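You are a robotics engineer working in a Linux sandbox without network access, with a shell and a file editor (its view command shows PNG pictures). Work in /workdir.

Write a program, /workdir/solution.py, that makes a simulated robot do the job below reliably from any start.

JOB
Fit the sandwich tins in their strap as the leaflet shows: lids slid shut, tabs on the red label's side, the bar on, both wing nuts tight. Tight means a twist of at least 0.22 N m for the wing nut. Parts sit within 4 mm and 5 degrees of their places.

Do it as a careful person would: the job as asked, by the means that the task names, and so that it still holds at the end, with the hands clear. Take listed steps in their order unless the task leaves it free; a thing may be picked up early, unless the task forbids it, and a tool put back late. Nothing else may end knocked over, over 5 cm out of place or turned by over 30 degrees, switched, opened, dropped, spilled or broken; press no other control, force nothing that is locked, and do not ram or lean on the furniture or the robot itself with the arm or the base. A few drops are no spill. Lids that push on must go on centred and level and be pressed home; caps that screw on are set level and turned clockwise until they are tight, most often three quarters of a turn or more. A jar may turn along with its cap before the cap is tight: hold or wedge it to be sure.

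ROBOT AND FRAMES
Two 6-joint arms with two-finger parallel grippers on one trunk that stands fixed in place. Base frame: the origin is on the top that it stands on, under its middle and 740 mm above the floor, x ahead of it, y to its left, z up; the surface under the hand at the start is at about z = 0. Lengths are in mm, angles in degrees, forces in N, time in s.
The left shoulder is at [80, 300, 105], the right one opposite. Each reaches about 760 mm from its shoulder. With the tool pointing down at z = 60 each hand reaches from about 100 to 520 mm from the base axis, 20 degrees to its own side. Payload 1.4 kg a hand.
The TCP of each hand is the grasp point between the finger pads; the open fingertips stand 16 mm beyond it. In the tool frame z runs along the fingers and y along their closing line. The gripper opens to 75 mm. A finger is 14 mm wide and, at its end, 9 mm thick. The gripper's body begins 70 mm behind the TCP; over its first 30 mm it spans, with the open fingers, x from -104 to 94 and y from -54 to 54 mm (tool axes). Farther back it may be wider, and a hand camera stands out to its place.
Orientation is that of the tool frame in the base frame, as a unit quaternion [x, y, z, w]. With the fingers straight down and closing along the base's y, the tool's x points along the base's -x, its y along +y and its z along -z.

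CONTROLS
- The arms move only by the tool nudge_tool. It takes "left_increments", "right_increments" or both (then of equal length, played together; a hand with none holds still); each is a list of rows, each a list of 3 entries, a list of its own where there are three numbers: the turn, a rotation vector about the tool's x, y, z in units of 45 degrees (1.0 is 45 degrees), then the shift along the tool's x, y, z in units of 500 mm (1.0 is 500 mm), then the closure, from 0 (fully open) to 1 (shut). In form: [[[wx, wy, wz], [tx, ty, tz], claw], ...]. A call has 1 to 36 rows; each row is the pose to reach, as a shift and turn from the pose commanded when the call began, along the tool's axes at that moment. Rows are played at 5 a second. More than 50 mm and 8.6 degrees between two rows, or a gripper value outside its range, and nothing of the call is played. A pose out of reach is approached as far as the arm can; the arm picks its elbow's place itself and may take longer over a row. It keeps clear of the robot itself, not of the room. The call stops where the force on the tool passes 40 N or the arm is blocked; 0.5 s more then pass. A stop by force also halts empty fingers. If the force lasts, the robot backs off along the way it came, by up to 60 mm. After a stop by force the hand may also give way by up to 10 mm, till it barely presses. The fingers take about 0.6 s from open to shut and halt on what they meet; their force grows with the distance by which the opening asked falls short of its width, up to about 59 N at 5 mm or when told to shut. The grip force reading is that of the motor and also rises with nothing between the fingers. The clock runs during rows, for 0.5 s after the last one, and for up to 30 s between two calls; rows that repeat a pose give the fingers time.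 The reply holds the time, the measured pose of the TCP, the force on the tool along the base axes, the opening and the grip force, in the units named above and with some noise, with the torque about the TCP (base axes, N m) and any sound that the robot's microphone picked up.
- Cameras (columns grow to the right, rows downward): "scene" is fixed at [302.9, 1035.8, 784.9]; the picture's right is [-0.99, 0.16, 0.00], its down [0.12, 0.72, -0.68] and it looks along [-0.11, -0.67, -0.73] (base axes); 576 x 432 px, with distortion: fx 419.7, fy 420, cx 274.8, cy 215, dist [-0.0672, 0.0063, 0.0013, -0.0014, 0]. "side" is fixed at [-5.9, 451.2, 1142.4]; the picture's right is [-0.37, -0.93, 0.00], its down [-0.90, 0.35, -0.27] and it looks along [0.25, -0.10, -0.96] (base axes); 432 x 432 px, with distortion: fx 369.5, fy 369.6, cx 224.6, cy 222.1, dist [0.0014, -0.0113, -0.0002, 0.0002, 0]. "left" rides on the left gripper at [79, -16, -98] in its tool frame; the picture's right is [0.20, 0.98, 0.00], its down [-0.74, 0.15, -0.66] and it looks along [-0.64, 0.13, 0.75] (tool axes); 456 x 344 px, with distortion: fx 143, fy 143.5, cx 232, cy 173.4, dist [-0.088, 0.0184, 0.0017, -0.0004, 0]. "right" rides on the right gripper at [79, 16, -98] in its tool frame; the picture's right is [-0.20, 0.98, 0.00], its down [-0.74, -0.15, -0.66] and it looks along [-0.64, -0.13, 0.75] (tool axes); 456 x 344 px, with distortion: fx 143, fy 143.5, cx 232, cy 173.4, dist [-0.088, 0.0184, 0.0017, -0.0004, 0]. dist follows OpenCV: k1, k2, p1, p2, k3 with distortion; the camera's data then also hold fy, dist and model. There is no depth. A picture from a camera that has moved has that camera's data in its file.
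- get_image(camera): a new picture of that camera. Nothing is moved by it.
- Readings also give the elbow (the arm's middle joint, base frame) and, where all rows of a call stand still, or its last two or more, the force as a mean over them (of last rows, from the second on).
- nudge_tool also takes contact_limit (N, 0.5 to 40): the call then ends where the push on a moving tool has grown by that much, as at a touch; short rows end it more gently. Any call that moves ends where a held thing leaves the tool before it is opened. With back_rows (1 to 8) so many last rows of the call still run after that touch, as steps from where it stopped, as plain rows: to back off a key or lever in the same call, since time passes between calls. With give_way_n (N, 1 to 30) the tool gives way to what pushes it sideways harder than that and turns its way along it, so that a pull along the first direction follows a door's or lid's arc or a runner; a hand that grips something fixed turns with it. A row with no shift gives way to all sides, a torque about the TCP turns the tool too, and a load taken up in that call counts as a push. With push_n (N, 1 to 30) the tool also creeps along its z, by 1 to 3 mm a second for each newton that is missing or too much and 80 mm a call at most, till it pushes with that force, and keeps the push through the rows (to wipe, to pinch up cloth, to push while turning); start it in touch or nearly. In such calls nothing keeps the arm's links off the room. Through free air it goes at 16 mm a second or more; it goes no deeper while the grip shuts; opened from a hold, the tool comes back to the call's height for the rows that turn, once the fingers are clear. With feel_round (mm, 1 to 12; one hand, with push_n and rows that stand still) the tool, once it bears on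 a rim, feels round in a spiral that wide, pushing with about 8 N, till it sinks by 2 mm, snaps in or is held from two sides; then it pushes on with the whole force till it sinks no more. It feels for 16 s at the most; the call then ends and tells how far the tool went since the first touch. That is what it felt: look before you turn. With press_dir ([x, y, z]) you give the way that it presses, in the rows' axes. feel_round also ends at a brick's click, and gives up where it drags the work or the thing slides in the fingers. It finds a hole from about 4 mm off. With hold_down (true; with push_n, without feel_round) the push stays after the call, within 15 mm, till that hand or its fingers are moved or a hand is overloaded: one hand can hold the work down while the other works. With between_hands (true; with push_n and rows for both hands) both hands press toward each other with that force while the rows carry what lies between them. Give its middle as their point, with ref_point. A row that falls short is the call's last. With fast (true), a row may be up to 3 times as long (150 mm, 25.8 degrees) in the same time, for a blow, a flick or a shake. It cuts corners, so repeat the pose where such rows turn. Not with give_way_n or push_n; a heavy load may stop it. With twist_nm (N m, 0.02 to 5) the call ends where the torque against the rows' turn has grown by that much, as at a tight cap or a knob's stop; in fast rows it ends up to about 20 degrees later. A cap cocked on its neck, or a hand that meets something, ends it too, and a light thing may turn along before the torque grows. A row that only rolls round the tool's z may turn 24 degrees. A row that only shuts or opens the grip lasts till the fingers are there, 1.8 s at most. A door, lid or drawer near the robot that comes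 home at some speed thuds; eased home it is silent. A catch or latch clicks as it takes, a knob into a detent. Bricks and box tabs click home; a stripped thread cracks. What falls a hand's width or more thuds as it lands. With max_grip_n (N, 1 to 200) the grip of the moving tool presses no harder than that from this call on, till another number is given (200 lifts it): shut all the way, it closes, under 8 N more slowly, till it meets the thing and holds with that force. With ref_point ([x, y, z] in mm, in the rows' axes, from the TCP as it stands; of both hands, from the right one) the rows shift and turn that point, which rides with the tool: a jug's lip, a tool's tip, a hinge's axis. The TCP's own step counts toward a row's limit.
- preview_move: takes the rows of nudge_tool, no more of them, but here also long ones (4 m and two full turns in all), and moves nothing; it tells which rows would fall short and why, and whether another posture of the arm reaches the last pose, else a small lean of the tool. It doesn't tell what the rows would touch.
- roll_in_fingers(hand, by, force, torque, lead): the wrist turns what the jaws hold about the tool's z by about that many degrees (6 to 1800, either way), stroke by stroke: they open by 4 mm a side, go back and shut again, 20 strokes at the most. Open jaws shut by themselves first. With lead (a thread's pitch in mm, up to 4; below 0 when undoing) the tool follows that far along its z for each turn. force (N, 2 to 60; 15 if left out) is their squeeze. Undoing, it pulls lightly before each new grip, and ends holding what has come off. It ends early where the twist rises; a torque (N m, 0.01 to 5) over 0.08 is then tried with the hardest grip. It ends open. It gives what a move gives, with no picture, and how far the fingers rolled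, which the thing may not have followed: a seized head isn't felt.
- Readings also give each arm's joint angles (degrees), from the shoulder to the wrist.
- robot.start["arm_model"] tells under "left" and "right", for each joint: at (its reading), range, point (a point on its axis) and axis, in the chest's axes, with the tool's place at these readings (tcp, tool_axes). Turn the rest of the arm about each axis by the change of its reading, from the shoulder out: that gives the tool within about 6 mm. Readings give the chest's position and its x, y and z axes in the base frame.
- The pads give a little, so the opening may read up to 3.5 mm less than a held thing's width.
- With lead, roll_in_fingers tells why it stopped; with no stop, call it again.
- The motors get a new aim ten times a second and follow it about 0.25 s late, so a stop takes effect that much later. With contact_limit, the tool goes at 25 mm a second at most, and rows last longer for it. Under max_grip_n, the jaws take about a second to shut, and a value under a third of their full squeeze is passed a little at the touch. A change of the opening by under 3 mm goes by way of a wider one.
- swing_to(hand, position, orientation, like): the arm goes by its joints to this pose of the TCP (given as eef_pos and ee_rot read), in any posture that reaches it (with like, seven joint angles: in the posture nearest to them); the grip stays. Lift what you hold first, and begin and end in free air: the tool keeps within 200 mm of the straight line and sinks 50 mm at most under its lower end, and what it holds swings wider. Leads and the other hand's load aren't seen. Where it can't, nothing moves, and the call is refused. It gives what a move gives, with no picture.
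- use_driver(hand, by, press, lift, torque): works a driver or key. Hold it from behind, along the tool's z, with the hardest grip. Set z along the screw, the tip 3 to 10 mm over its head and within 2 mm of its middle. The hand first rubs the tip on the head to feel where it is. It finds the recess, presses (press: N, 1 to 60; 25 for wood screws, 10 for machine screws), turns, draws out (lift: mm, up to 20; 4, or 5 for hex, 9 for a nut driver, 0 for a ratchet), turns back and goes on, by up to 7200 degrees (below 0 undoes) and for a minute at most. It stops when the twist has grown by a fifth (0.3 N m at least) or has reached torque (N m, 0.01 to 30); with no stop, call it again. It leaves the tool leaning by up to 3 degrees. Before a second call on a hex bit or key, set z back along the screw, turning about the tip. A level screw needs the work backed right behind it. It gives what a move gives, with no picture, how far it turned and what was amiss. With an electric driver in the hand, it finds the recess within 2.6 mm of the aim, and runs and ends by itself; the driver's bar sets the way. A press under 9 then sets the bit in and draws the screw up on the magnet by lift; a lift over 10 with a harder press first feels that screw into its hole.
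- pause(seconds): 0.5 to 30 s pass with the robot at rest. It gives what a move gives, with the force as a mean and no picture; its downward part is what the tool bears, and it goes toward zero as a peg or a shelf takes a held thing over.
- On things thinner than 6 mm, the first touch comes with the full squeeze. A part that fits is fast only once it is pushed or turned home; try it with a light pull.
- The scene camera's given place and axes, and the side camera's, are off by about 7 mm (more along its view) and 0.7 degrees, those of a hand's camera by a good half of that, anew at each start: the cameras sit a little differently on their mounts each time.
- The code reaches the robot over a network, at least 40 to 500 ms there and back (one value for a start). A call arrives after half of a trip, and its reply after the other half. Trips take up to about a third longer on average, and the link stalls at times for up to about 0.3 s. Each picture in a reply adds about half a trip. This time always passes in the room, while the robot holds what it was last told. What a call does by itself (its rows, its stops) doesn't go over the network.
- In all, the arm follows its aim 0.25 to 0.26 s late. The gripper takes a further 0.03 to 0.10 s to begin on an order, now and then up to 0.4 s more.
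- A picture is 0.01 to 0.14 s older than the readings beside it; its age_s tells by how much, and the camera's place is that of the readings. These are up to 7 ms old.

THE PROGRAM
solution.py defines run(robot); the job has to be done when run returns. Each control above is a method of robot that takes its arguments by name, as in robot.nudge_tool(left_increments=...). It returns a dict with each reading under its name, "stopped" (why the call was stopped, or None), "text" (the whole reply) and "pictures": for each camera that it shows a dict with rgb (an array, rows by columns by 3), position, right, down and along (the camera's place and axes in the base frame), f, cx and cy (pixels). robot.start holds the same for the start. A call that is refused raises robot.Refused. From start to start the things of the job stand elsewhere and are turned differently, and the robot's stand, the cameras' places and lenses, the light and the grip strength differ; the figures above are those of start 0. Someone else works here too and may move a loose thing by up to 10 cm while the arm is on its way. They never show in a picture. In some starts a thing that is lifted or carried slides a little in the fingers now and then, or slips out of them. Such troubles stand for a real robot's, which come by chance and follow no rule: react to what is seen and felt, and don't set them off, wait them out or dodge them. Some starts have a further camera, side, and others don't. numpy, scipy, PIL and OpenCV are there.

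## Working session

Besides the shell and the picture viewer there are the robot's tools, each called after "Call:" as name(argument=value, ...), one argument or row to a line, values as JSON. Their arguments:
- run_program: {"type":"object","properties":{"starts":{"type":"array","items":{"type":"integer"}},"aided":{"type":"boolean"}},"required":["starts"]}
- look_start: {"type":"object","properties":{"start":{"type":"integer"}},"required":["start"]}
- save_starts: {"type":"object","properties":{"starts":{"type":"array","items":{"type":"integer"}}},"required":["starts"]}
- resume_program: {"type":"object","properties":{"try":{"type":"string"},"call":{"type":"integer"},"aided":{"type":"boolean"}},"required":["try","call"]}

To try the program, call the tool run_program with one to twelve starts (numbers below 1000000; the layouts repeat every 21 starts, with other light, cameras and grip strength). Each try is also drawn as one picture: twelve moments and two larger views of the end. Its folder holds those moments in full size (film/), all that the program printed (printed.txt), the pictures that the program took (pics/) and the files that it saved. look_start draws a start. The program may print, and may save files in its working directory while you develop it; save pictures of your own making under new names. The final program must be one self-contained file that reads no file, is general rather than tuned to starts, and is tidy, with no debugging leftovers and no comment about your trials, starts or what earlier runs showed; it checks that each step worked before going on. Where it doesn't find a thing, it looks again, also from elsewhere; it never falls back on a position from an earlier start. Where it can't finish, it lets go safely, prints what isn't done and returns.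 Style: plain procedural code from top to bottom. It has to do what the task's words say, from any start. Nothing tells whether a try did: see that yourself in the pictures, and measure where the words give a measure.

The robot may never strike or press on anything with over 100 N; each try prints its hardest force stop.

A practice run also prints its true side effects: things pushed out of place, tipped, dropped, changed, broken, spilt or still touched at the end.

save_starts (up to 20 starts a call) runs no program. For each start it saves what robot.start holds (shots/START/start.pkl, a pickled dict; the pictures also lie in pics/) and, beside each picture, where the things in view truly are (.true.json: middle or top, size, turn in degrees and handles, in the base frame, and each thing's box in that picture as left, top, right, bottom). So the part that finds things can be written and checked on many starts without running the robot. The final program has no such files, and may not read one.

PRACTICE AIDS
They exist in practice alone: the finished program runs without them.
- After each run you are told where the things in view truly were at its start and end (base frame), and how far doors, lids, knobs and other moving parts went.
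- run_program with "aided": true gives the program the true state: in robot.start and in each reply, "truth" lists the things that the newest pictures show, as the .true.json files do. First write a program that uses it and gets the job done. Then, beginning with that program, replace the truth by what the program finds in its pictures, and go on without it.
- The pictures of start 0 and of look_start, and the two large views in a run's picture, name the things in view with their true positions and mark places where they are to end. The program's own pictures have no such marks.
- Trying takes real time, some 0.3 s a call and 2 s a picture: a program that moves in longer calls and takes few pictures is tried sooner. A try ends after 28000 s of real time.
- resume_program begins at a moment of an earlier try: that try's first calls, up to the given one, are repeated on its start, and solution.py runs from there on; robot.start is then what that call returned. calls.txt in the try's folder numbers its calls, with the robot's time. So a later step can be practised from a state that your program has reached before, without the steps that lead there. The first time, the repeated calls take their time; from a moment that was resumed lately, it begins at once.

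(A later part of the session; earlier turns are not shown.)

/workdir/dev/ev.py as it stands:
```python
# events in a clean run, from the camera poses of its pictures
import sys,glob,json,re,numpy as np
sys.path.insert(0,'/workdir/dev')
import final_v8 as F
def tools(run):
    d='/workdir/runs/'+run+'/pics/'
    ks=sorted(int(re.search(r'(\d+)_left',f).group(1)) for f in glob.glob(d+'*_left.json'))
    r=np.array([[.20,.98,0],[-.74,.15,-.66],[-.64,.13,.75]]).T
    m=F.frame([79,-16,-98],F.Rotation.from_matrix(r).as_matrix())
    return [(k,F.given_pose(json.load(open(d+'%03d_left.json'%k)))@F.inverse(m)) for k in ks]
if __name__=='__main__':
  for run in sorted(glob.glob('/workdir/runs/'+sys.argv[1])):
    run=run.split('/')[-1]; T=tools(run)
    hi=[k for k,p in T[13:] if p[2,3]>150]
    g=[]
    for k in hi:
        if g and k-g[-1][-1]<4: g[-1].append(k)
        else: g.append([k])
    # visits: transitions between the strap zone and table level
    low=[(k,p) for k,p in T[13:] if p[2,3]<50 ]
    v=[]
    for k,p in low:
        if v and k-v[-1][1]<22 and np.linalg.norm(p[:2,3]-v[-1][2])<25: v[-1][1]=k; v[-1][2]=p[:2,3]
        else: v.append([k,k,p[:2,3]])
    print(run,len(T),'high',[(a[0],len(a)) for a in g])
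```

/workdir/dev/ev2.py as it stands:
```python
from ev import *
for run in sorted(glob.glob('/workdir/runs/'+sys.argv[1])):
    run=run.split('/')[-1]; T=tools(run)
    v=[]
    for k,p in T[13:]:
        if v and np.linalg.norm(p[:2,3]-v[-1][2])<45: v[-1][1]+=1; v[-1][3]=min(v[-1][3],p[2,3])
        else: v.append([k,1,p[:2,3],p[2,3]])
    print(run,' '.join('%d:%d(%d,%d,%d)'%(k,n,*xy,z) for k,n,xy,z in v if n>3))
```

View /workdir/runs/052_start201/wait.png

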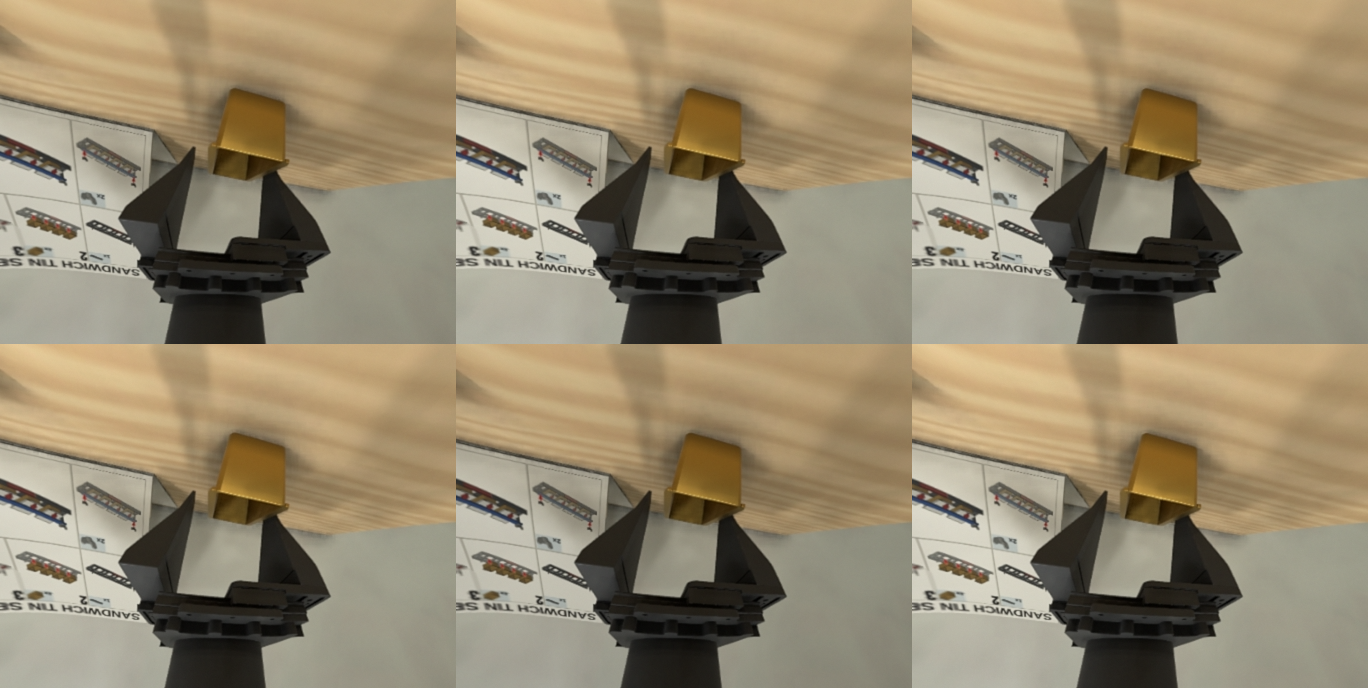

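Call:
run_program(
  starts=[214,215,219,221,222,223,224,225,228,243],
)

```text
start 214: the program ran to its end; ended at 1394 s after 682 calls; force stops 0; side effects: none; picture: runs/053_start214/film.png
truly, at the start (base frame, mm): tin strap middle [319.0, 258.0, 39.0], turned -95.0 degrees; sandwich tin middle [270.0, 542.0, 24.0], turned -69.0 degrees; sliding lid middle [232.0, -4.0, 13.0], turned -90.0 degrees; sandwich tin middle [221.0, 665.0, 24.0], turned -109.0 degrees; sliding lid middle [223.0, -113.0, 13.0], turned -105.0 degrees; sandwich tin middle [409.0, 531.0, 24.0], turned -90.0 degrees; sliding lid middle [403.0, 6.0, 13.0], turned -83.0 degrees; sandwich tin middle [363.0, 643.0, 24.0], turned -106.0 degrees; sliding lid middle [354.0, -141.0, 13.0], turned -98.0 degrees; locking bar middle [433.0, 270.0, 18.0], turned -90.0 degrees; wing nut middle [158.0, 415.0, 11.0], turned -77.0 degrees; wing nut middle [145.0, 134.0, 11.0], turned -46.0 degrees; bar rest middle [433.0, 270.0, 7.0], turned -90.0 degrees; tin strap leaflet middle [600.0, 297.0, 133.0], turned -84.0 degrees
truly, at the end (base frame, mm): tin strap middle [319.0, 258.0, 39.0], turned -95.0 degrees; sandwich tin middle [310.0, 136.0, 27.0], turned -95.0 degrees; sliding lid middle [309.0, 137.0, 58.0], turned -95.0 degrees; sandwich tin middle [317.0, 217.0, 27.0], turned 85.0 degrees; sliding lid middle [316.0, 218.0, 58.0], turned -95.0 degrees; sandwich tin middle [324.0, 299.0, 27.0], turned -95.0 degrees; sliding lid middle [322.0, 299.0, 58.0], turned -95.0 degrees; sandwich tin middle [331.0, 380.0, 27.0], turned -95.0 degrees; sliding lid middle [330.0, 380.0, 58.0], turned -94.0 degrees; locking bar middle [320.0, 257.0, 57.0], turned -95.0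 degrees; wing nut middle [335.0, 437.0, 72.0], turned -101.0 degrees; wing nut middle [304.0, 78.0, 72.0], turned -166.0 degrees

start 215: the program ran to its end; ended at 1239 s after 738 calls; force stops 0; side effects: none; picture: runs/053_start215/film.png
truly, at the start (base frame, mm): tin strap middle [306.0, 274.0, 39.0], turned -87.0 degrees; sandwich tin middle [222.0, 545.0, 24.0], turned -92.0 degrees; sliding lid middle [267.0, 2.0, 13.0], turned -102.0 degrees; sandwich tin middle [146.0, 650.0, 24.0], turned -78.0 degrees; sliding lid middle [268.0, -146.0, 13.0], turned -59.0 degrees; sandwich tin middle [384.0, 530.0, 24.0], turned -92.0 degrees; sliding lid middle [413.0, 10.0, 13.0], turned -91.0 degrees; sandwich tin middle [458.0, 665.0, 24.0], turned -85.0 degrees; sliding lid middle [464.0, -119.0, 13.0], turned -99.0 degrees; locking bar middle [432.0, 292.0, 18.0], turned -87.0 degrees; wing nut middle [112.0, 401.0, 11.0], turned -79.0 degrees; wing nut middle [183.0, 148.0, 11.0], turned -43.0 degrees; bar rest middle [432.0, 292.0, 7.0], turned -87.0 degrees; tin strap leaflet middle [601.0, 288.0, 133.0], turned -83.0 degrees
truly, at the end (base frame, mm): tin strap middle [304.0, 274.0, 39.0], turned -86.0 degrees; sandwich tin middle [313.0, 153.0, 27.0], turned -86.0 degrees; sliding lid middle [312.0, 153.0, 58.0], turned -86.0 degrees; sandwich tin middle [308.0, 234.0, 27.0], turned -86.0 degrees; sliding lid middle [302.0, 314.0, 58.0], turned -86.0 degrees; sandwich tin middle [303.0, 315.0, 27.0], turned -86.0 degrees; sliding lid middle [307.0, 234.0, 58.0], turned -86.0 degrees; sandwich tin middle [298.0, 396.0, 27.0], turned -87.0 degrees; sliding lid middle [296.0, 396.0, 58.0], turned -87.0 degrees; locking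 bar middle [304.0, 274.0, 57.0], turned -86.0 degrees; wing nut middle [293.0, 454.0, 72.0], turned -90.0 degrees; wing nut middle [315.0, 95.0, 72.0], turned 19.0 degrees

start 219: the program ran to its end; ended at 1452 s after 739 calls; force stops 0; side effects: none; picture: runs/053_start219/film.png
truly, at the start (base frame, mm): tin strap middle [332.0, 288.0, 39.0], turned -92.0 degrees; sandwich tin middle [243.0, 543.0, 24.0], turned -94.0 degrees; sliding lid middle [186.0, 12.0, 13.0], turned -92.0 degrees; sandwich tin middle [272.0, 678.0, 24.0], turned -86.0 degrees; sliding lid middle [206.0, -123.0, 13.0], turned -91.0 degrees; sandwich tin middle [391.0, 545.0, 24.0], turned -75.0 degrees; sliding lid middle [327.0, 25.0, 13.0], turned -89.0 degrees; sandwich tin middle [471.0, 631.0, 24.0], turned -88.0 degrees; sliding lid middle [371.0, -137.0, 13.0], turned -83.0 degrees; locking bar middle [444.0, 267.0, 18.0], turned -90.0 degrees; wing nut middle [202.0, 334.0, 11.0], turned -90.0 degrees; wing nut middle [203.0, 109.0, 11.0], turned -76.0 degrees; bar rest middle [444.0, 267.0, 7.0], turned -90.0 degrees; tin strap leaflet middle [585.0, 262.0, 133.0], turned -91.0 degrees
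truly, at the end (base frame, mm): tin strap middle [330.0, 288.0, 39.0], turned -91.0 degrees; sandwich tin middle [328.0, 166.0, 27.0], turned -91.0 degrees; sliding lid middle [327.0, 167.0, 58.0], turned -91.0 degrees; sandwich tin middle [332.0, 330.0, 27.0], turned -91.0 degrees; sliding lid middle [331.0, 330.0, 58.0], turned -91.0 degrees; sandwich tin middle [330.0, 248.0, 27.0], turned -91.0 degrees; sliding lid middle [329.0, 248.0, 58.0], turned -91.0 degrees; sandwich tin middle [334.0, 410.0, 27.0], turned -91.0 degrees; sliding lid middle [333.0, 410.0, 58.0], turned -91.0 degrees; locking bar middle [330.0, 287.0, 57.0], turned -91.0 degrees; wing nut middle [334.0, 468.0, 72.0], turned -93.0 degrees; wing nut middle [326.0, 108.0, 72.0], turned 23.0 degrees; bar rest middle [444.0, 267.0, 7.0], turned -90.0 degrees

start 221: the program ran to its end; ended at 1372 s after 764 calls; force stops 0; side effects: none; picture: runs/053_start221/film.png
truly, at the start (base frame, mm): tin strap middle [416.0, 211.0, 39.0], turned -134.0 degrees; sandwich tin middle [486.0, 482.0, 24.0], turned -137.0 degrees; sliding lid middle [149.0, 59.0, 13.0], turned -130.0 degrees; sandwich tin middle [567.0, 571.0, 24.0], turned -122.0 degrees; sliding lid middle [99.0, -60.0, 13.0], turned -140.0 degrees; sandwich tin middle [665.0, 318.0, 24.0], turned -143.0 degrees; sliding lid middle [262.0, -38.0, 13.0], turned -142.0 degrees; sandwich tin middle [781.0, 335.0, 24.0], turned -115.0 degrees; sliding lid middle [371.0, -146.0, 13.0], turned -112.0 degrees; locking bar middle [494.0, 104.0, 18.0], turned -127.0 degrees; wing nut middle [414.0, 360.0, 11.0], turned -140.0 degrees; wing nut middle [207.0, 316.0, 11.0], turned -106.0 degrees; bar rest middle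 [494.0, 104.0, 7.0], turned -127.0 degrees; tin strap leaflet middle [660.0, 17.0, 133.0], turned -140.0 degrees
truly, at the end (base frame, mm): tin strap middle [417.0, 211.0, 39.0], turned -134.0 degrees; sandwich tin middle [332.0, 122.0, 27.0], turned 46.0 degrees; sliding lid middle [332.0, 123.0, 58.0], turned -134.0 degrees; sandwich tin middle [389.0, 181.0, 27.0], turned -133.0 degrees; sliding lid middle [388.0, 181.0, 58.0], turned -133.0 degrees; sandwich tin middle [446.0, 240.0, 27.0], turned -134.0 degrees; sliding lid middle [445.0, 241.0, 58.0], turned -134.0 degrees; sandwich tin middle [502.0, 299.0, 27.0], turned -134.0 degrees; sliding lid middle [501.0, 299.0, 58.0], turned -134.0 degrees; locking bar middle [417.0, 212.0, 57.0], turned -134.0 degrees; wing nut middle [542.0, 341.0, 72.0], turned -122.0 degrees; wing nut middle [292.0, 81.0, 72.0], turned -164.0 degrees

start 222: the program ran to its end; ended at 1390 s after 1222 calls; force stops 0; side effects: none; picture: runs/053_start222/film.png
truly, at the start (base frame, mm): tin strap middle [326.0, 253.0, 39.0], turned -91.0 degrees; sandwich tin middle [204.0, 546.0, 24.0], turned -96.0 degrees; sliding lid middle [215.0, -2.0, 13.0], turned -94.0 degrees; sandwich tin middle [163.0, 656.0, 24.0], turned -77.0 degrees; sliding lid middle [220.0, -103.0, 13.0], turned -80.0 degrees; sandwich tin middle [391.0, 551.0, 24.0], turned -93.0 degrees; sliding lid middle [379.0, 4.0, 13.0], turned -84.0 degrees; sandwich tin middle [490.0, 631.0, 24.0], turned -96.0 degrees; sliding lid middle [506.0, -99.0, 13.0], turned -87.0 degrees; locking bar middle [425.0, 266.0, 18.0], turned -88.0 degrees; wing nut middle [120.0, 416.0, 11.0], turned -97.0 degrees; wing nut middle [136.0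, 97.0, 11.0], turned -104.0 degrees; bar rest middle [425.0, 266.0, 7.0], turned -88.0 degrees; tin strap leaflet middle [601.0, 286.0, 133.0], turned -98.0 degrees
truly, at the end (base frame, mm): tin strap middle [325.0, 253.0, 39.0], turned -91.0 degrees; sandwich tin middle [324.0, 130.0, 27.0], turned -91.0 degrees; sliding lid middle [323.0, 130.0, 58.0], turned -91.0 degrees; sandwich tin middle [325.0, 212.0, 27.0], turned -91.0 degrees; sliding lid middle [325.0, 212.0, 58.0], turned -91.0 degrees; sandwich tin middle [327.0, 293.0, 27.0], turned -91.0 degrees; sliding lid middle [326.0, 293.0, 58.0], turned -91.0 degrees; sandwich tin middle [328.0, 375.0, 27.0], turned -91.0 degrees; sliding lid middle [327.0, 375.0, 58.0], turned -91.0 degrees; locking bar middle [326.0, 254.0, 57.0], turned -91.0 degrees; wing nut middle [328.0, 433.0, 72.0], turned -105.0 degrees; wing nut middle [322.0, 73.0, 72.0], turned -160.0 degrees

start 223: the program ran to its end; ended at 1428 s after 781 calls; force stops 0; side effects: none; picture: runs/053_start223/film.png
truly, at the start (base frame, mm): tin strap middle [401.0, 202.0, 39.0], turned -135.0 degrees; sandwich tin middle [581.0, 394.0, 24.0], turned -145.0 degrees; sliding lid middle [177.0, 45.0, 13.0], turned -136.0 degrees; sandwich tin middle [525.0, 545.0, 24.0], turned -146.0 degrees; sliding lid middle [125.0, -46.0, 13.0], turned -117.0 degrees; sandwich tin middle [726.0, 261.0, 24.0], turned -137.0 degrees; sliding lid middle [284.0, -82.0, 13.0], turned -134.0 degrees; sandwich tin middle [708.0, 465.0, 24.0], turned -154.0 degrees; sliding lid middle [235.0, -185.0, 13.0], turned -142.0 degrees; locking bar middle [481.0, 124.0, 18.0], turned -133.0 degrees; wing nut middle [484.0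, 430.0, 11.0], turned 174.0 degrees; wing nut middle [241.0, 253.0, 11.0], turned -78.0 degrees; tin strap leaflet middle [620.0, -29.0, 133.0], turned -141.0 degrees
truly, at the end (base frame, mm): tin strap middle [398.0, 206.0, 39.0], turned -134.0 degrees; sandwich tin middle [370.0, 175.0, 27.0], turned 46.0 degrees; sliding lid middle [313.0, 117.0, 58.0], turned -134.0 degrees; sandwich tin middle [314.0, 116.0, 27.0], turned -134.0 degrees; sliding lid middle [369.0, 175.0, 58.0], turned -134.0 degrees; sandwich tin middle [427.0, 235.0, 27.0], turned -133.0 degrees; sliding lid middle [426.0, 235.0, 58.0], turned -133.0 degrees; sandwich tin middle [484.0, 294.0, 27.0], turned -134.0 degrees; sliding lid middle [483.0, 295.0, 58.0], turned -134.0 degrees; locking bar middle [399.0, 207.0, 57.0], turned -134.0 degrees; wing nut middle [523.0, 335.0, 72.0], turned 31.0 degrees; wing nut middle [274.0, 76.0, 72.0], turned -170.0 degrees

start 224: the program ran to its end; ended at 1475 s after 866 calls; force stops 0; side effects: none; picture: runs/053_start224/film.png
truly, at the start (base frame, mm): tin strap middle [311.0, 257.0, 39.0], turned -94.0 degrees; sandwich tin middle [202.0, 524.0, 24.0], turned -89.0 degrees; sliding lid middle [229.0, 9.0, 13.0], turned -97.0 degrees; sandwich tin middle [206.0, 663.0, 24.0], turned -116.0 degrees; sliding lid middle [261.0, -144.0, 13.0], turned -95.0 degrees; sandwich tin middle [376.0, 526.0, 24.0], turned -92.0 degrees; sliding lid middle [368.0, 0.0, 13.0], turned -87.0 degrees; sandwich tin middle [432.0, 668.0, 24.0], turned -62.0 degrees; sliding lid middle [450.0, -132.0, 13.0], turned -64.0 degrees; locking bar middle [428.0, 283.0, 18.0], turned -87.0 degrees; wing nut middle [176.0, 392.0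, 11.0], turned -83.0 degrees; wing nut middle [134.0, 205.0, 11.0], turned -44.0 degrees; bar rest middle [428.0, 283.0, 7.0], turned -87.0 degrees; tin strap leaflet middle [594.0, 311.0, 133.0], turned -86.0 degrees
truly, at the end (base frame, mm): tin strap middle [310.0, 257.0, 39.0], turned -94.0 degrees; sandwich tin middle [302.0, 135.0, 27.0], turned -94.0 degrees; sliding lid middle [301.0, 136.0, 58.0], turned -94.0 degrees; sandwich tin middle [314.0, 297.0, 27.0], turned 86.0 degrees; sliding lid middle [313.0, 296.0, 58.0], turned -94.0 degrees; sandwich tin middle [308.0, 216.0, 27.0], turned -94.0 degrees; sliding lid middle [307.0, 217.0, 58.0], turned -94.0 degrees; sandwich tin middle [320.0, 379.0, 27.0], turned -94.0 degrees; sliding lid middle [319.0, 378.0, 58.0], turned -94.0 degrees; locking bar middle [311.0, 257.0, 57.0], turned -94.0 degrees; wing nut middle [323.0, 436.0, 72.0], turned -96.0 degrees; wing nut middle [297.0, 77.0, 72.0], turned 17.0 degrees; bar rest middle [428.0, 283.0, 7.0], turned -87.0 degrees

start 225: the program ran to its end; ended at 1514 s after 819 calls; force stops 0; side effects: none; picture: runs/053_start225/film.png
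truly, at the start (base frame, mm): tin strap middle [435.0, 190.0, 39.0], turned -136.0 degrees; sandwich tin middle [554.0, 423.0, 24.0], turned -121.0 degrees; sliding lid middle [188.0, 26.0, 13.0], turned -144.0 degrees; sandwich tin middle [652.0, 480.0, 24.0], turned -144.0 degrees; sliding lid middle [116.0, -43.0, 13.0], turned -141.0 degrees; sandwich tin middle [690.0, 261.0, 24.0], turned -137.0 degrees; sliding lid middle [328.0, -80.0, 13.0], turned -137.0 degrees; sandwich tin middle [787.0, 341.0, 24.0], turned -123.0 degrees; sliding lid middle [191.0, -177.0, 13.0], turned -128.0 degrees; locking bar middle [496.0, 93.0, 18.0], turned -141.0 degrees; wing nut middle [328.0, 381.0, 11.0], turned -158.0 degrees; wing nut middle [192.0, 142.0, 11.0], turned -119.0 degrees; bar rest middle [496.0, 93.0, 7.0], turned -141.0 degrees; tin strap leaflet middle [576.0, -93.0, 133.0], turned -137.0 degrees
truly, at the end (base frame, mm): tin strap middle [435.0, 191.0, 39.0], turned -136.0 degrees; sandwich tin middle [346.0, 104.0, 27.0], turned -136.0 degrees; sliding lid middle [345.0, 105.0, 58.0], turned -136.0 degrees; sandwich tin middle [405.0, 161.0, 27.0], turned -136.0 degrees; sliding lid middle [404.0, 161.0, 58.0], turned -136.0 degrees; sandwich tin middle [464.0, 218.0, 27.0], turned -136.0 degrees; sliding lid middle [463.0, 218.0, 58.0], turned -136.0 degrees; sandwich tin middle [523.0, 274.0, 27.0], turned -136.0 degrees; sliding lid middle [522.0, 275.0, 58.0], turned -136.0 degrees; locking bar middle [436.0, 191.0, 57.0], turned -136.0 degrees; wing nut middle [565.0, 315.0, 72.0], turned 57.0 degrees; wing nut middle [305.0, 66.0, 72.0], turned -166.0 degrees; tin strap leaflet middle [576.0, -93.0, 133.0], turned -137.0 degrees

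start 228: the program ran to its end; ended at 1335 s after 776 calls; force stops 0; side effects: none; picture: runs/053_start228/film.png
truly, at the start (base frame, mm): tin strap middle [328.0, 287.0, 39.0], turned -93.0 degrees; sandwich tin middle [198.0, 541.0, 24.0], turned -76.0 degrees; sliding lid middle [259.0, 8.0, 13.0], turned -96.0 degrees; sandwich tin middle [260.0, 654.0, 24.0], turned -98.0 degrees; sliding lid middle [211.0, -125.0, 13.0], turned -50.0 degrees; sandwich tin middle [390.0, 548.0, 24.0], turned -103.0 degrees; sliding lid middle [471.0, -7.0, 13.0], turned -85.0 degrees; sandwich tin middle [522.0, 578.0, 24.0], turned -51.0 degrees; sliding lid middle [456.0, -104.0, 13.0], turned -78.0 degrees; locking bar middle [439.0, 255.0, 18.0], turned -90.0 degrees; wing nut middle [185.0, 404.0, 11.0], turned -99.0 degrees; wing nut middle [106.0, 182.0, 11.0], turned -98.0 degrees; bar rest middle [439.0, 255.0, 7.0], turned -90.0 degrees; tin strap leaflet middle [602.0, 271.0, 133.0], turned -86.0 degrees
truly, at the end (base frame, mm): tin strap middle [329.0, 287.0, 39.0], turned -94.0 degrees; sandwich tin middle [322.0, 164.0, 27.0], turned -94.0 degrees; sliding lid middle [321.0, 164.0, 58.0], turned -94.0 degrees; sandwich tin middle [327.0, 247.0, 27.0], turned 86.0 degrees; sliding lid middle [326.0, 247.0, 58.0], turned -94.0 degrees; sandwich tin middle [332.0, 327.0, 27.0], turned -94.0 degrees; sliding lid middle [331.0, 326.0, 58.0], turned -94.0 degrees; sandwich tin middle [338.0, 410.0, 27.0], turned -94.0 degrees; sliding lid middle [337.0, 409.0, 58.0], turned -94.0 degrees; locking bar middle [329.0, 287.0, 57.0], turned -94.0 degrees; wing nut middle [341.0, 466.0, 72.0], turned -98.0 degrees; wing nut middle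 [317.0, 107.0, 72.0], turned 17.0 degrees

start 243: the program ran to its end; ended at 1379 s after 779 calls; force stops 0; side effects: none; picture: runs/053_start243/film.png
truly, at the start (base frame, mm): tin strap middle [326.0, 253.0, 39.0], turned -91.0 degrees; sandwich tin middle [204.0, 546.0, 24.0], turned -96.0 degrees; sliding lid middle [215.0, -2.0, 13.0], turned -94.0 degrees; sandwich tin middle [163.0, 656.0, 24.0], turned -77.0 degrees; sliding lid middle [220.0, -103.0, 13.0], turned -80.0 degrees; sandwich tin middle [391.0, 551.0, 24.0], turned -93.0 degrees; sliding lid middle [379.0, 4.0, 13.0], turned -84.0 degrees; sandwich tin middle [490.0, 631.0, 24.0], turned -96.0 degrees; sliding lid middle [506.0, -99.0, 13.0], turned -87.0 degrees; locking bar middle [425.0, 266.0, 18.0], turned -88.0 degrees; wing nut middle [120.0, 416.0, 11.0], turned -97.0 degrees; wing nut middle [136.0, 97.0, 11.0], turned -104.0 degrees; bar rest middle [425.0, 266.0, 7.0], turned -88.0 degrees; tin strap leaflet middle [601.0, 286.0, 133.0], turned -98.0 degrees
truly, at the end (base frame, mm): tin strap middle [326.0, 253.0, 39.0], turned -91.0 degrees; sandwich tin middle [325.0, 131.0, 27.0], turned -91.0 degrees; sliding lid middle [324.0, 132.0, 58.0], turned -91.0 degrees; sandwich tin middle [326.0, 213.0, 27.0], turned -91.0 degrees; sliding lid middle [325.0, 213.0, 58.0], turned -91.0 degrees; sandwich tin middle [327.0, 294.0, 27.0], turned -91.0 degrees; sliding lid middle [326.0, 295.0, 58.0], turned -91.0 degrees; sandwich tin middle [329.0, 375.0, 27.0], turned -91.0 degrees; sliding lid middle [328.0, 374.0, 58.0], turned -91.0 degrees; locking bar middle [326.0, 252.0, 57.0], turned -91.0 degrees; wing nut middle [329.0, 433.0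, 72.0], turned -97.0 degrees; wing nut middle [323.0, 73.0, 72.0], turned -163.0 degrees
```

```bash
cd /workdir; cmp solution.py runs/053_start243/solution.py && cmp solution.py runs/051_start195/solution.py && echo same; wc -c runs/053_*/printed.txt | tail -1; cd dev; python ev.py "053_*"; python ev2.py "053_*"
```

```text
same
0 total
053_start214 240 high [(39, 3)]
053_start215 231 high []
053_start219 261 high [(222, 3)]
053_start221 257 high []
053_start222 237 high [(452, 3), (731, 3)]
053_start223 259 high []
053_start224 260 high [(636, 3)]
053_start225 278 high []
053_start228 260 high [(118, 3)]
053_start243 230 high []
053_start214 44:6(212,473,45) 70:8(304,151,48) 91:5(223,668,50) 114:6(289,226,55) 130:5(410,531,45) 150:5(324,298,47) 164:13(363,649,45) 203:7(331,380,46) 222:5(244,0,18) 237:7(200,136,49) 267:5(240,-113,21) 286:5(238,223,61) 309:5(417,8,17) 331:7(246,306,60) 371:5(375,-142,19) 394:8(266,386,64) 410:5(314,380,63) 429:6(434,268,24) 443:8(358,261,64) 464:5(143,133,22) 481:19(303,80,80) 594:5(159,413,18) 606:8(203,467,22) 631:21(356,449,82)
053_start215 36:5(223,538,45) 59:5(312,158,47) 74:5(152,645,46) 97:6(309,237,47) 113:5(386,527,44) 133:6(285,321,47) 150:5(463,661,42) 169:6(301,393,42) 185:5(285,8,19) 200:6(215,155,62) 226:5(425,16,17) 245:12(227,234,60) 277:4(324,237,62) 290:5(284,-130,19) 311:5(226,311,62) 357:5(468,-112,16) 372:7(352,-32,20) 403:5(223,386,61) 432:5(431,289,23) 446:6(304,273,62) 464:5(185,156,21) 481:18(318,100,80) 648:5(114,410,33) 663:7(177,515,21) 685:21(296,448,81)
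053_start219 37:5(235,563,51) 59:6(304,168,49) 76:5(386,558,48) 97:6(317,265,50) 113:8(261,698,51) 140:8(309,338,54) 161:13(470,648,53) 206:4(335,420,62) 235:5(134,34,23) 250:8(243,155,61) 280:5(338,6,21) 300:6(256,244,62) 325:5(211,-144,27) 347:5(255,331,62) 376:5(350,-164,34) 399:17(270,425,71) 441:8(204,504,18) 463:5(235,437,62) 492:5(444,263,28) 504:8(369,279,68) 525:5(193,82,29) 540:19(331,68,86) 657:5(194,343,19) 671:7(204,506,23) 694:21(350,496,83)
053_start221 37:5(484,475,44) 61:7(333,117,49) 82:5(572,575,45) 105:5(391,180,50) 119:8(671,313,43) 144:6(449,237,48) 160:8(745,322,54) 190:5(475,454,45) 205:7(503,297,50) 226:5(166,44,20) 241:6(250,193,62) 274:5(121,-95,22) 287:7(175,-136,22) 317:8(322,252,61) 345:5(271,-55,20) 366:8(391,291,62) 396:6(388,-160,27) 423:8(455,342,62) 458:5(492,95,26) 473:7(419,213,62) 492:5(212,317,20) 513:20(299,77,82) 618:5(406,366,22) 636:33(536,338,79)
053_start222 35:5(220,523,46) 60:5(326,148,53) 75:6(191,625,47) 100:6(325,221,53) 116:5(402,532,44) 136:5(326,294,46) 150:6(509,615,37) 172:6(338,364,28) 188:5(243,32,22) 203:5(251,151,67) 229:5(254,-67,22) 248:6(247,224,68) 274:5(399,29,17) 295:6(243,294,61) 442:4(479,-76,17) 541:4(496,-71,23) 920:5(482,-78,6) 947:5(341,16,23) 968:6(242,342,66) 998:6(428,264,25) 1012:9(360,259,63) 1035:5(144,135,23) 1052:19(329,96,83) 1158:5(129,386,24) 1179:18(332,417,82)
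053_start223 36:6(496,587,53) 65:5(440,519,46) 88:7(316,111,49) 107:6(585,396,41) 123:6(375,169,51) 139:14(716,273,43) 175:7(406,250,48) 193:7(684,501,53) 215:8(408,523,46) 244:7(490,284,51) 266:5(188,30,18) 281:6(261,167,62) 309:6(153,-65,20) 331:8(314,224,62) 359:5(289,-95,20) 380:5(357,303,62) 404:5(226,-185,24) 427:6(383,369,33) 444:5(479,296,63) 461:5(481,118,24) 474:8(430,176,64) 494:5(241,252,21) 513:19(274,73,82) 619:5(480,431,21) 634:35(525,327,77)
053_start224 35:5(201,523,46) 57:7(293,173,47) 76:5(377,524,44) 97:6(293,243,46) 113:5(205,661,47) 133:6(288,310,47) 150:6(437,671,47) 172:6(322,379,42) 187:5(245,11,18) 203:8(208,146,61) 233:5(383,2,17) 252:7(217,209,61) 282:5(290,-147,22) 303:6(250,302,61) 422:8(413,-147,30) 454:5(354,-20,17) 477:5(244,384,61) 492:4(339,376,62) 508:5(429,281,21) 520:9(350,268,61) 563:5(142,208,17) 577:8(163,58,23) 610:6(203,15,57) 644:7(205,16,23) 668:18(301,80,79) 781:5(169,389,15) 793:8(202,455,19) 818:21(324,435,79)
053_start225 36:5(559,421,45) 60:6(345,105,51) 78:5(626,514,53) 94:8(465,475,45) 124:8(390,182,46) 145:13(683,274,42) 178:5(466,216,46) 192:5(748,332,51) 220:6(476,447,44) 238:6(504,285,55) 252:7(455,377,45) 273:6(496,304,49) 293:5(199,14,21) 309:6(293,158,62) 344:5(125,-60,25) 357:8(159,-13,21) 387:6(347,217,60) 412:6(335,-89,21) 435:7(389,284,61) 461:5(187,-169,26) 486:11(452,344,62) 511:4(488,307,63) 531:5(493,92,25) 543:6(451,159,64) 559:5(194,139,22) 575:20(304,67,81) 682:5(327,376,21) 698:32(558,314,76)
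053_start228 36:5(198,547,48) 57:6(315,180,47) 74:6(259,666,49) 99:6(327,244,47) 126:5(397,608,49) 146:5(335,328,47) 161:5(523,582,51) 182:7(341,412,53) 201:5(270,4,18) 218:5(244,166,61) 242:5(217,-119,22) 261:7(249,249,60) 306:5(476,-9,19) 321:7(344,-40,19) 353:7(253,333,61) 386:5(443,-114,20) 409:8(255,419,67) 425:4(320,412,67) 436:7(238,420,67) 451:6(289,415,67) 472:5(439,253,27) 484:8(367,280,66) 508:13(104,176,17) 574:8(163,17,22) 602:20(314,103,82) 712:5(180,407,20) 731:18(342,469,84)
053_start243 35:5(218,521,47) 60:5(326,148,54) 75:5(194,625,48) 98:7(328,219,53) 116:6(405,530,42) 139:6(329,294,47) 155:8(513,615,35) 181:7(338,364,32) 199:5(241,31,22) 214:6(252,152,67) 238:5(255,-67,22) 257:6(248,224,68) 283:5(398,29,17) 304:6(245,293,62) 467:6(480,-71,8) 484:8(318,11,23) 517:6(250,344,67) 546:6(429,264,24) 560:8(363,257,65) 581:5(145,133,23) 598:22(347,74,82) 712:5(128,386,25) 731:20(338,419,82)
```

```bash
cd /workdir/dev; cat > ends.py <<'E'
import numpy as np
# strap x y yaw | tins | lids | bar | nuts   (from the end lists of run 053)
D={214:((319,258,-95),[(310,136,-95),(317,217,85),(324,299,-95),(331,380,-95)],[(309,137,-95),(316,218,-95),(322,299,-95),(330,380,-94)],(320,257,-95),[(304,78),(335,437)]),
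215:((304,274,-86),[(313,153,-86),(308,234,-86),(303,315,-86),(298,396,-87)],[(312,153,-86),(307,234,-86),(302,314,-86),(296,396,-87)],(304,274,-86),[(315,95),(293,454)]),
219:((330,288,-91),[(328,166,-91),(330,248,-91),(332,330,-91),(334,410,-91)],[(327,167,-91),(329,248,-91),(331,330,-91),(333,410,-91)],(330,287,-91),[(326,108),(334,468)]),
221:((417,211,-134),[(332,122,46),(389,181,-133),(446,240,-134),(502,299,-134)],[(332,123,-134),(388,181,-133),(445,241,-134),(501,299,-134)],(417,212,-134),[(292,81),(542,341)]),
222:((325,253,-91),[(324,130,-91),(325,212,-91),(327,293,-91),(328,375,-91)],[(323,130,-91),(325,212,-91),(326,293,-91),(327,375,-91)],(326,254,-91),[(322,73),(328,433)]),
223:((398,206,-134),[(314,116,-134),(370,175,46),(427,235,-133),(484,294,-134)],[(313,117,-134),(369,175,-134),(426,235,-133),(483,295,-134)],(399,207,-134),[(274,76),(523,335)]),
224:((310,257,-94),[(302,135,-94),(308,216,-94),(314,297,86),(320,379,-94)],[(301,136,-94),(307,217,-94),(313,296,-94),(319,378,-94)],(311,257,-94),[(297,77),(323,436)]),
225:((435,191,-136),[(346,104,-136),(405,161,-136),(464,218,-136),(523,274,-136)],[(345,105,-136),(404,161,-136),(463,218,-136),(522,275,-136)],(436,191,-136),[(305,66),(565,315)]),
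228:((329,287,-94),[(322,164,-94),(327,247,86),(332,327,-94),(338,410,-94)],[(321,164,-94),(326,247,-94),(331,326,-94),(337,409,-94)],(329,287,-94),[(317,107),(341,466)]),
243:((326,253,-91),[(325,131,-91),(326,213,-91),(327,294,-91),(329,375,-91)],[(324,132,-91),(325,213,-91),(326,295,-91),(328,374,-91)],(326,252,-91),[(323,73),(329,433)])}
for s,(st,T,L,B,N) in D.items():
    u=-np.array([np.cos(np.radians(st[2])),np.sin(np.radians(st[2]))]); c=np.array(st[:2]); P=(-123,-41,41,123)
    f=lambda A,Y:max(np.linalg.norm(np.array(a[:2])-c-y*u) for a,y in zip(A,Y))
    print(s,'tin %.1f lid %.1f bar %.1f nut %.1f'%(f(T,P),f(L,P),f([B],[0]),f(N,(-180,180))),'turn',max(abs((a[2]-st[2]+90)%180-90) for a in T+[B]),max(abs(a[2]-st[2]) for a in L))
E
python ends.py
```

```text
214 tin 1.8 lid 1.7 bar 1.4 nut 1.0 turn 0 1
215 tin 2.7 lid 1.8 bar 0.0 nut 1.7 turn 1 1
219 tin 2.1 lid 2.2 bar 1.0 nut 0.9 turn 0 0
221 tin 0.7 lid 1.5 bar 1.0 nut 0.5 turn 1 1
222 tin 1.6 lid 1.0 bar 1.4 nut 0.1 turn 0 0
223 tin 2.1 lid 1.6 bar 1.4 nut 1.2 turn 1 1
224 tin 1.6 lid 1.9 bar 1.0 nut 0.7 turn 0 0
225 tin 2.5 lid 2.1 bar 1.0 nut 1.2 turn 0 0
228 tin 1.6 lid 2.1 bar 0.0 nut 0.8 turn 0 0
243 tin 1.5 lid 2.0 bar 1.0 nut 0.1 turn 0 0
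```

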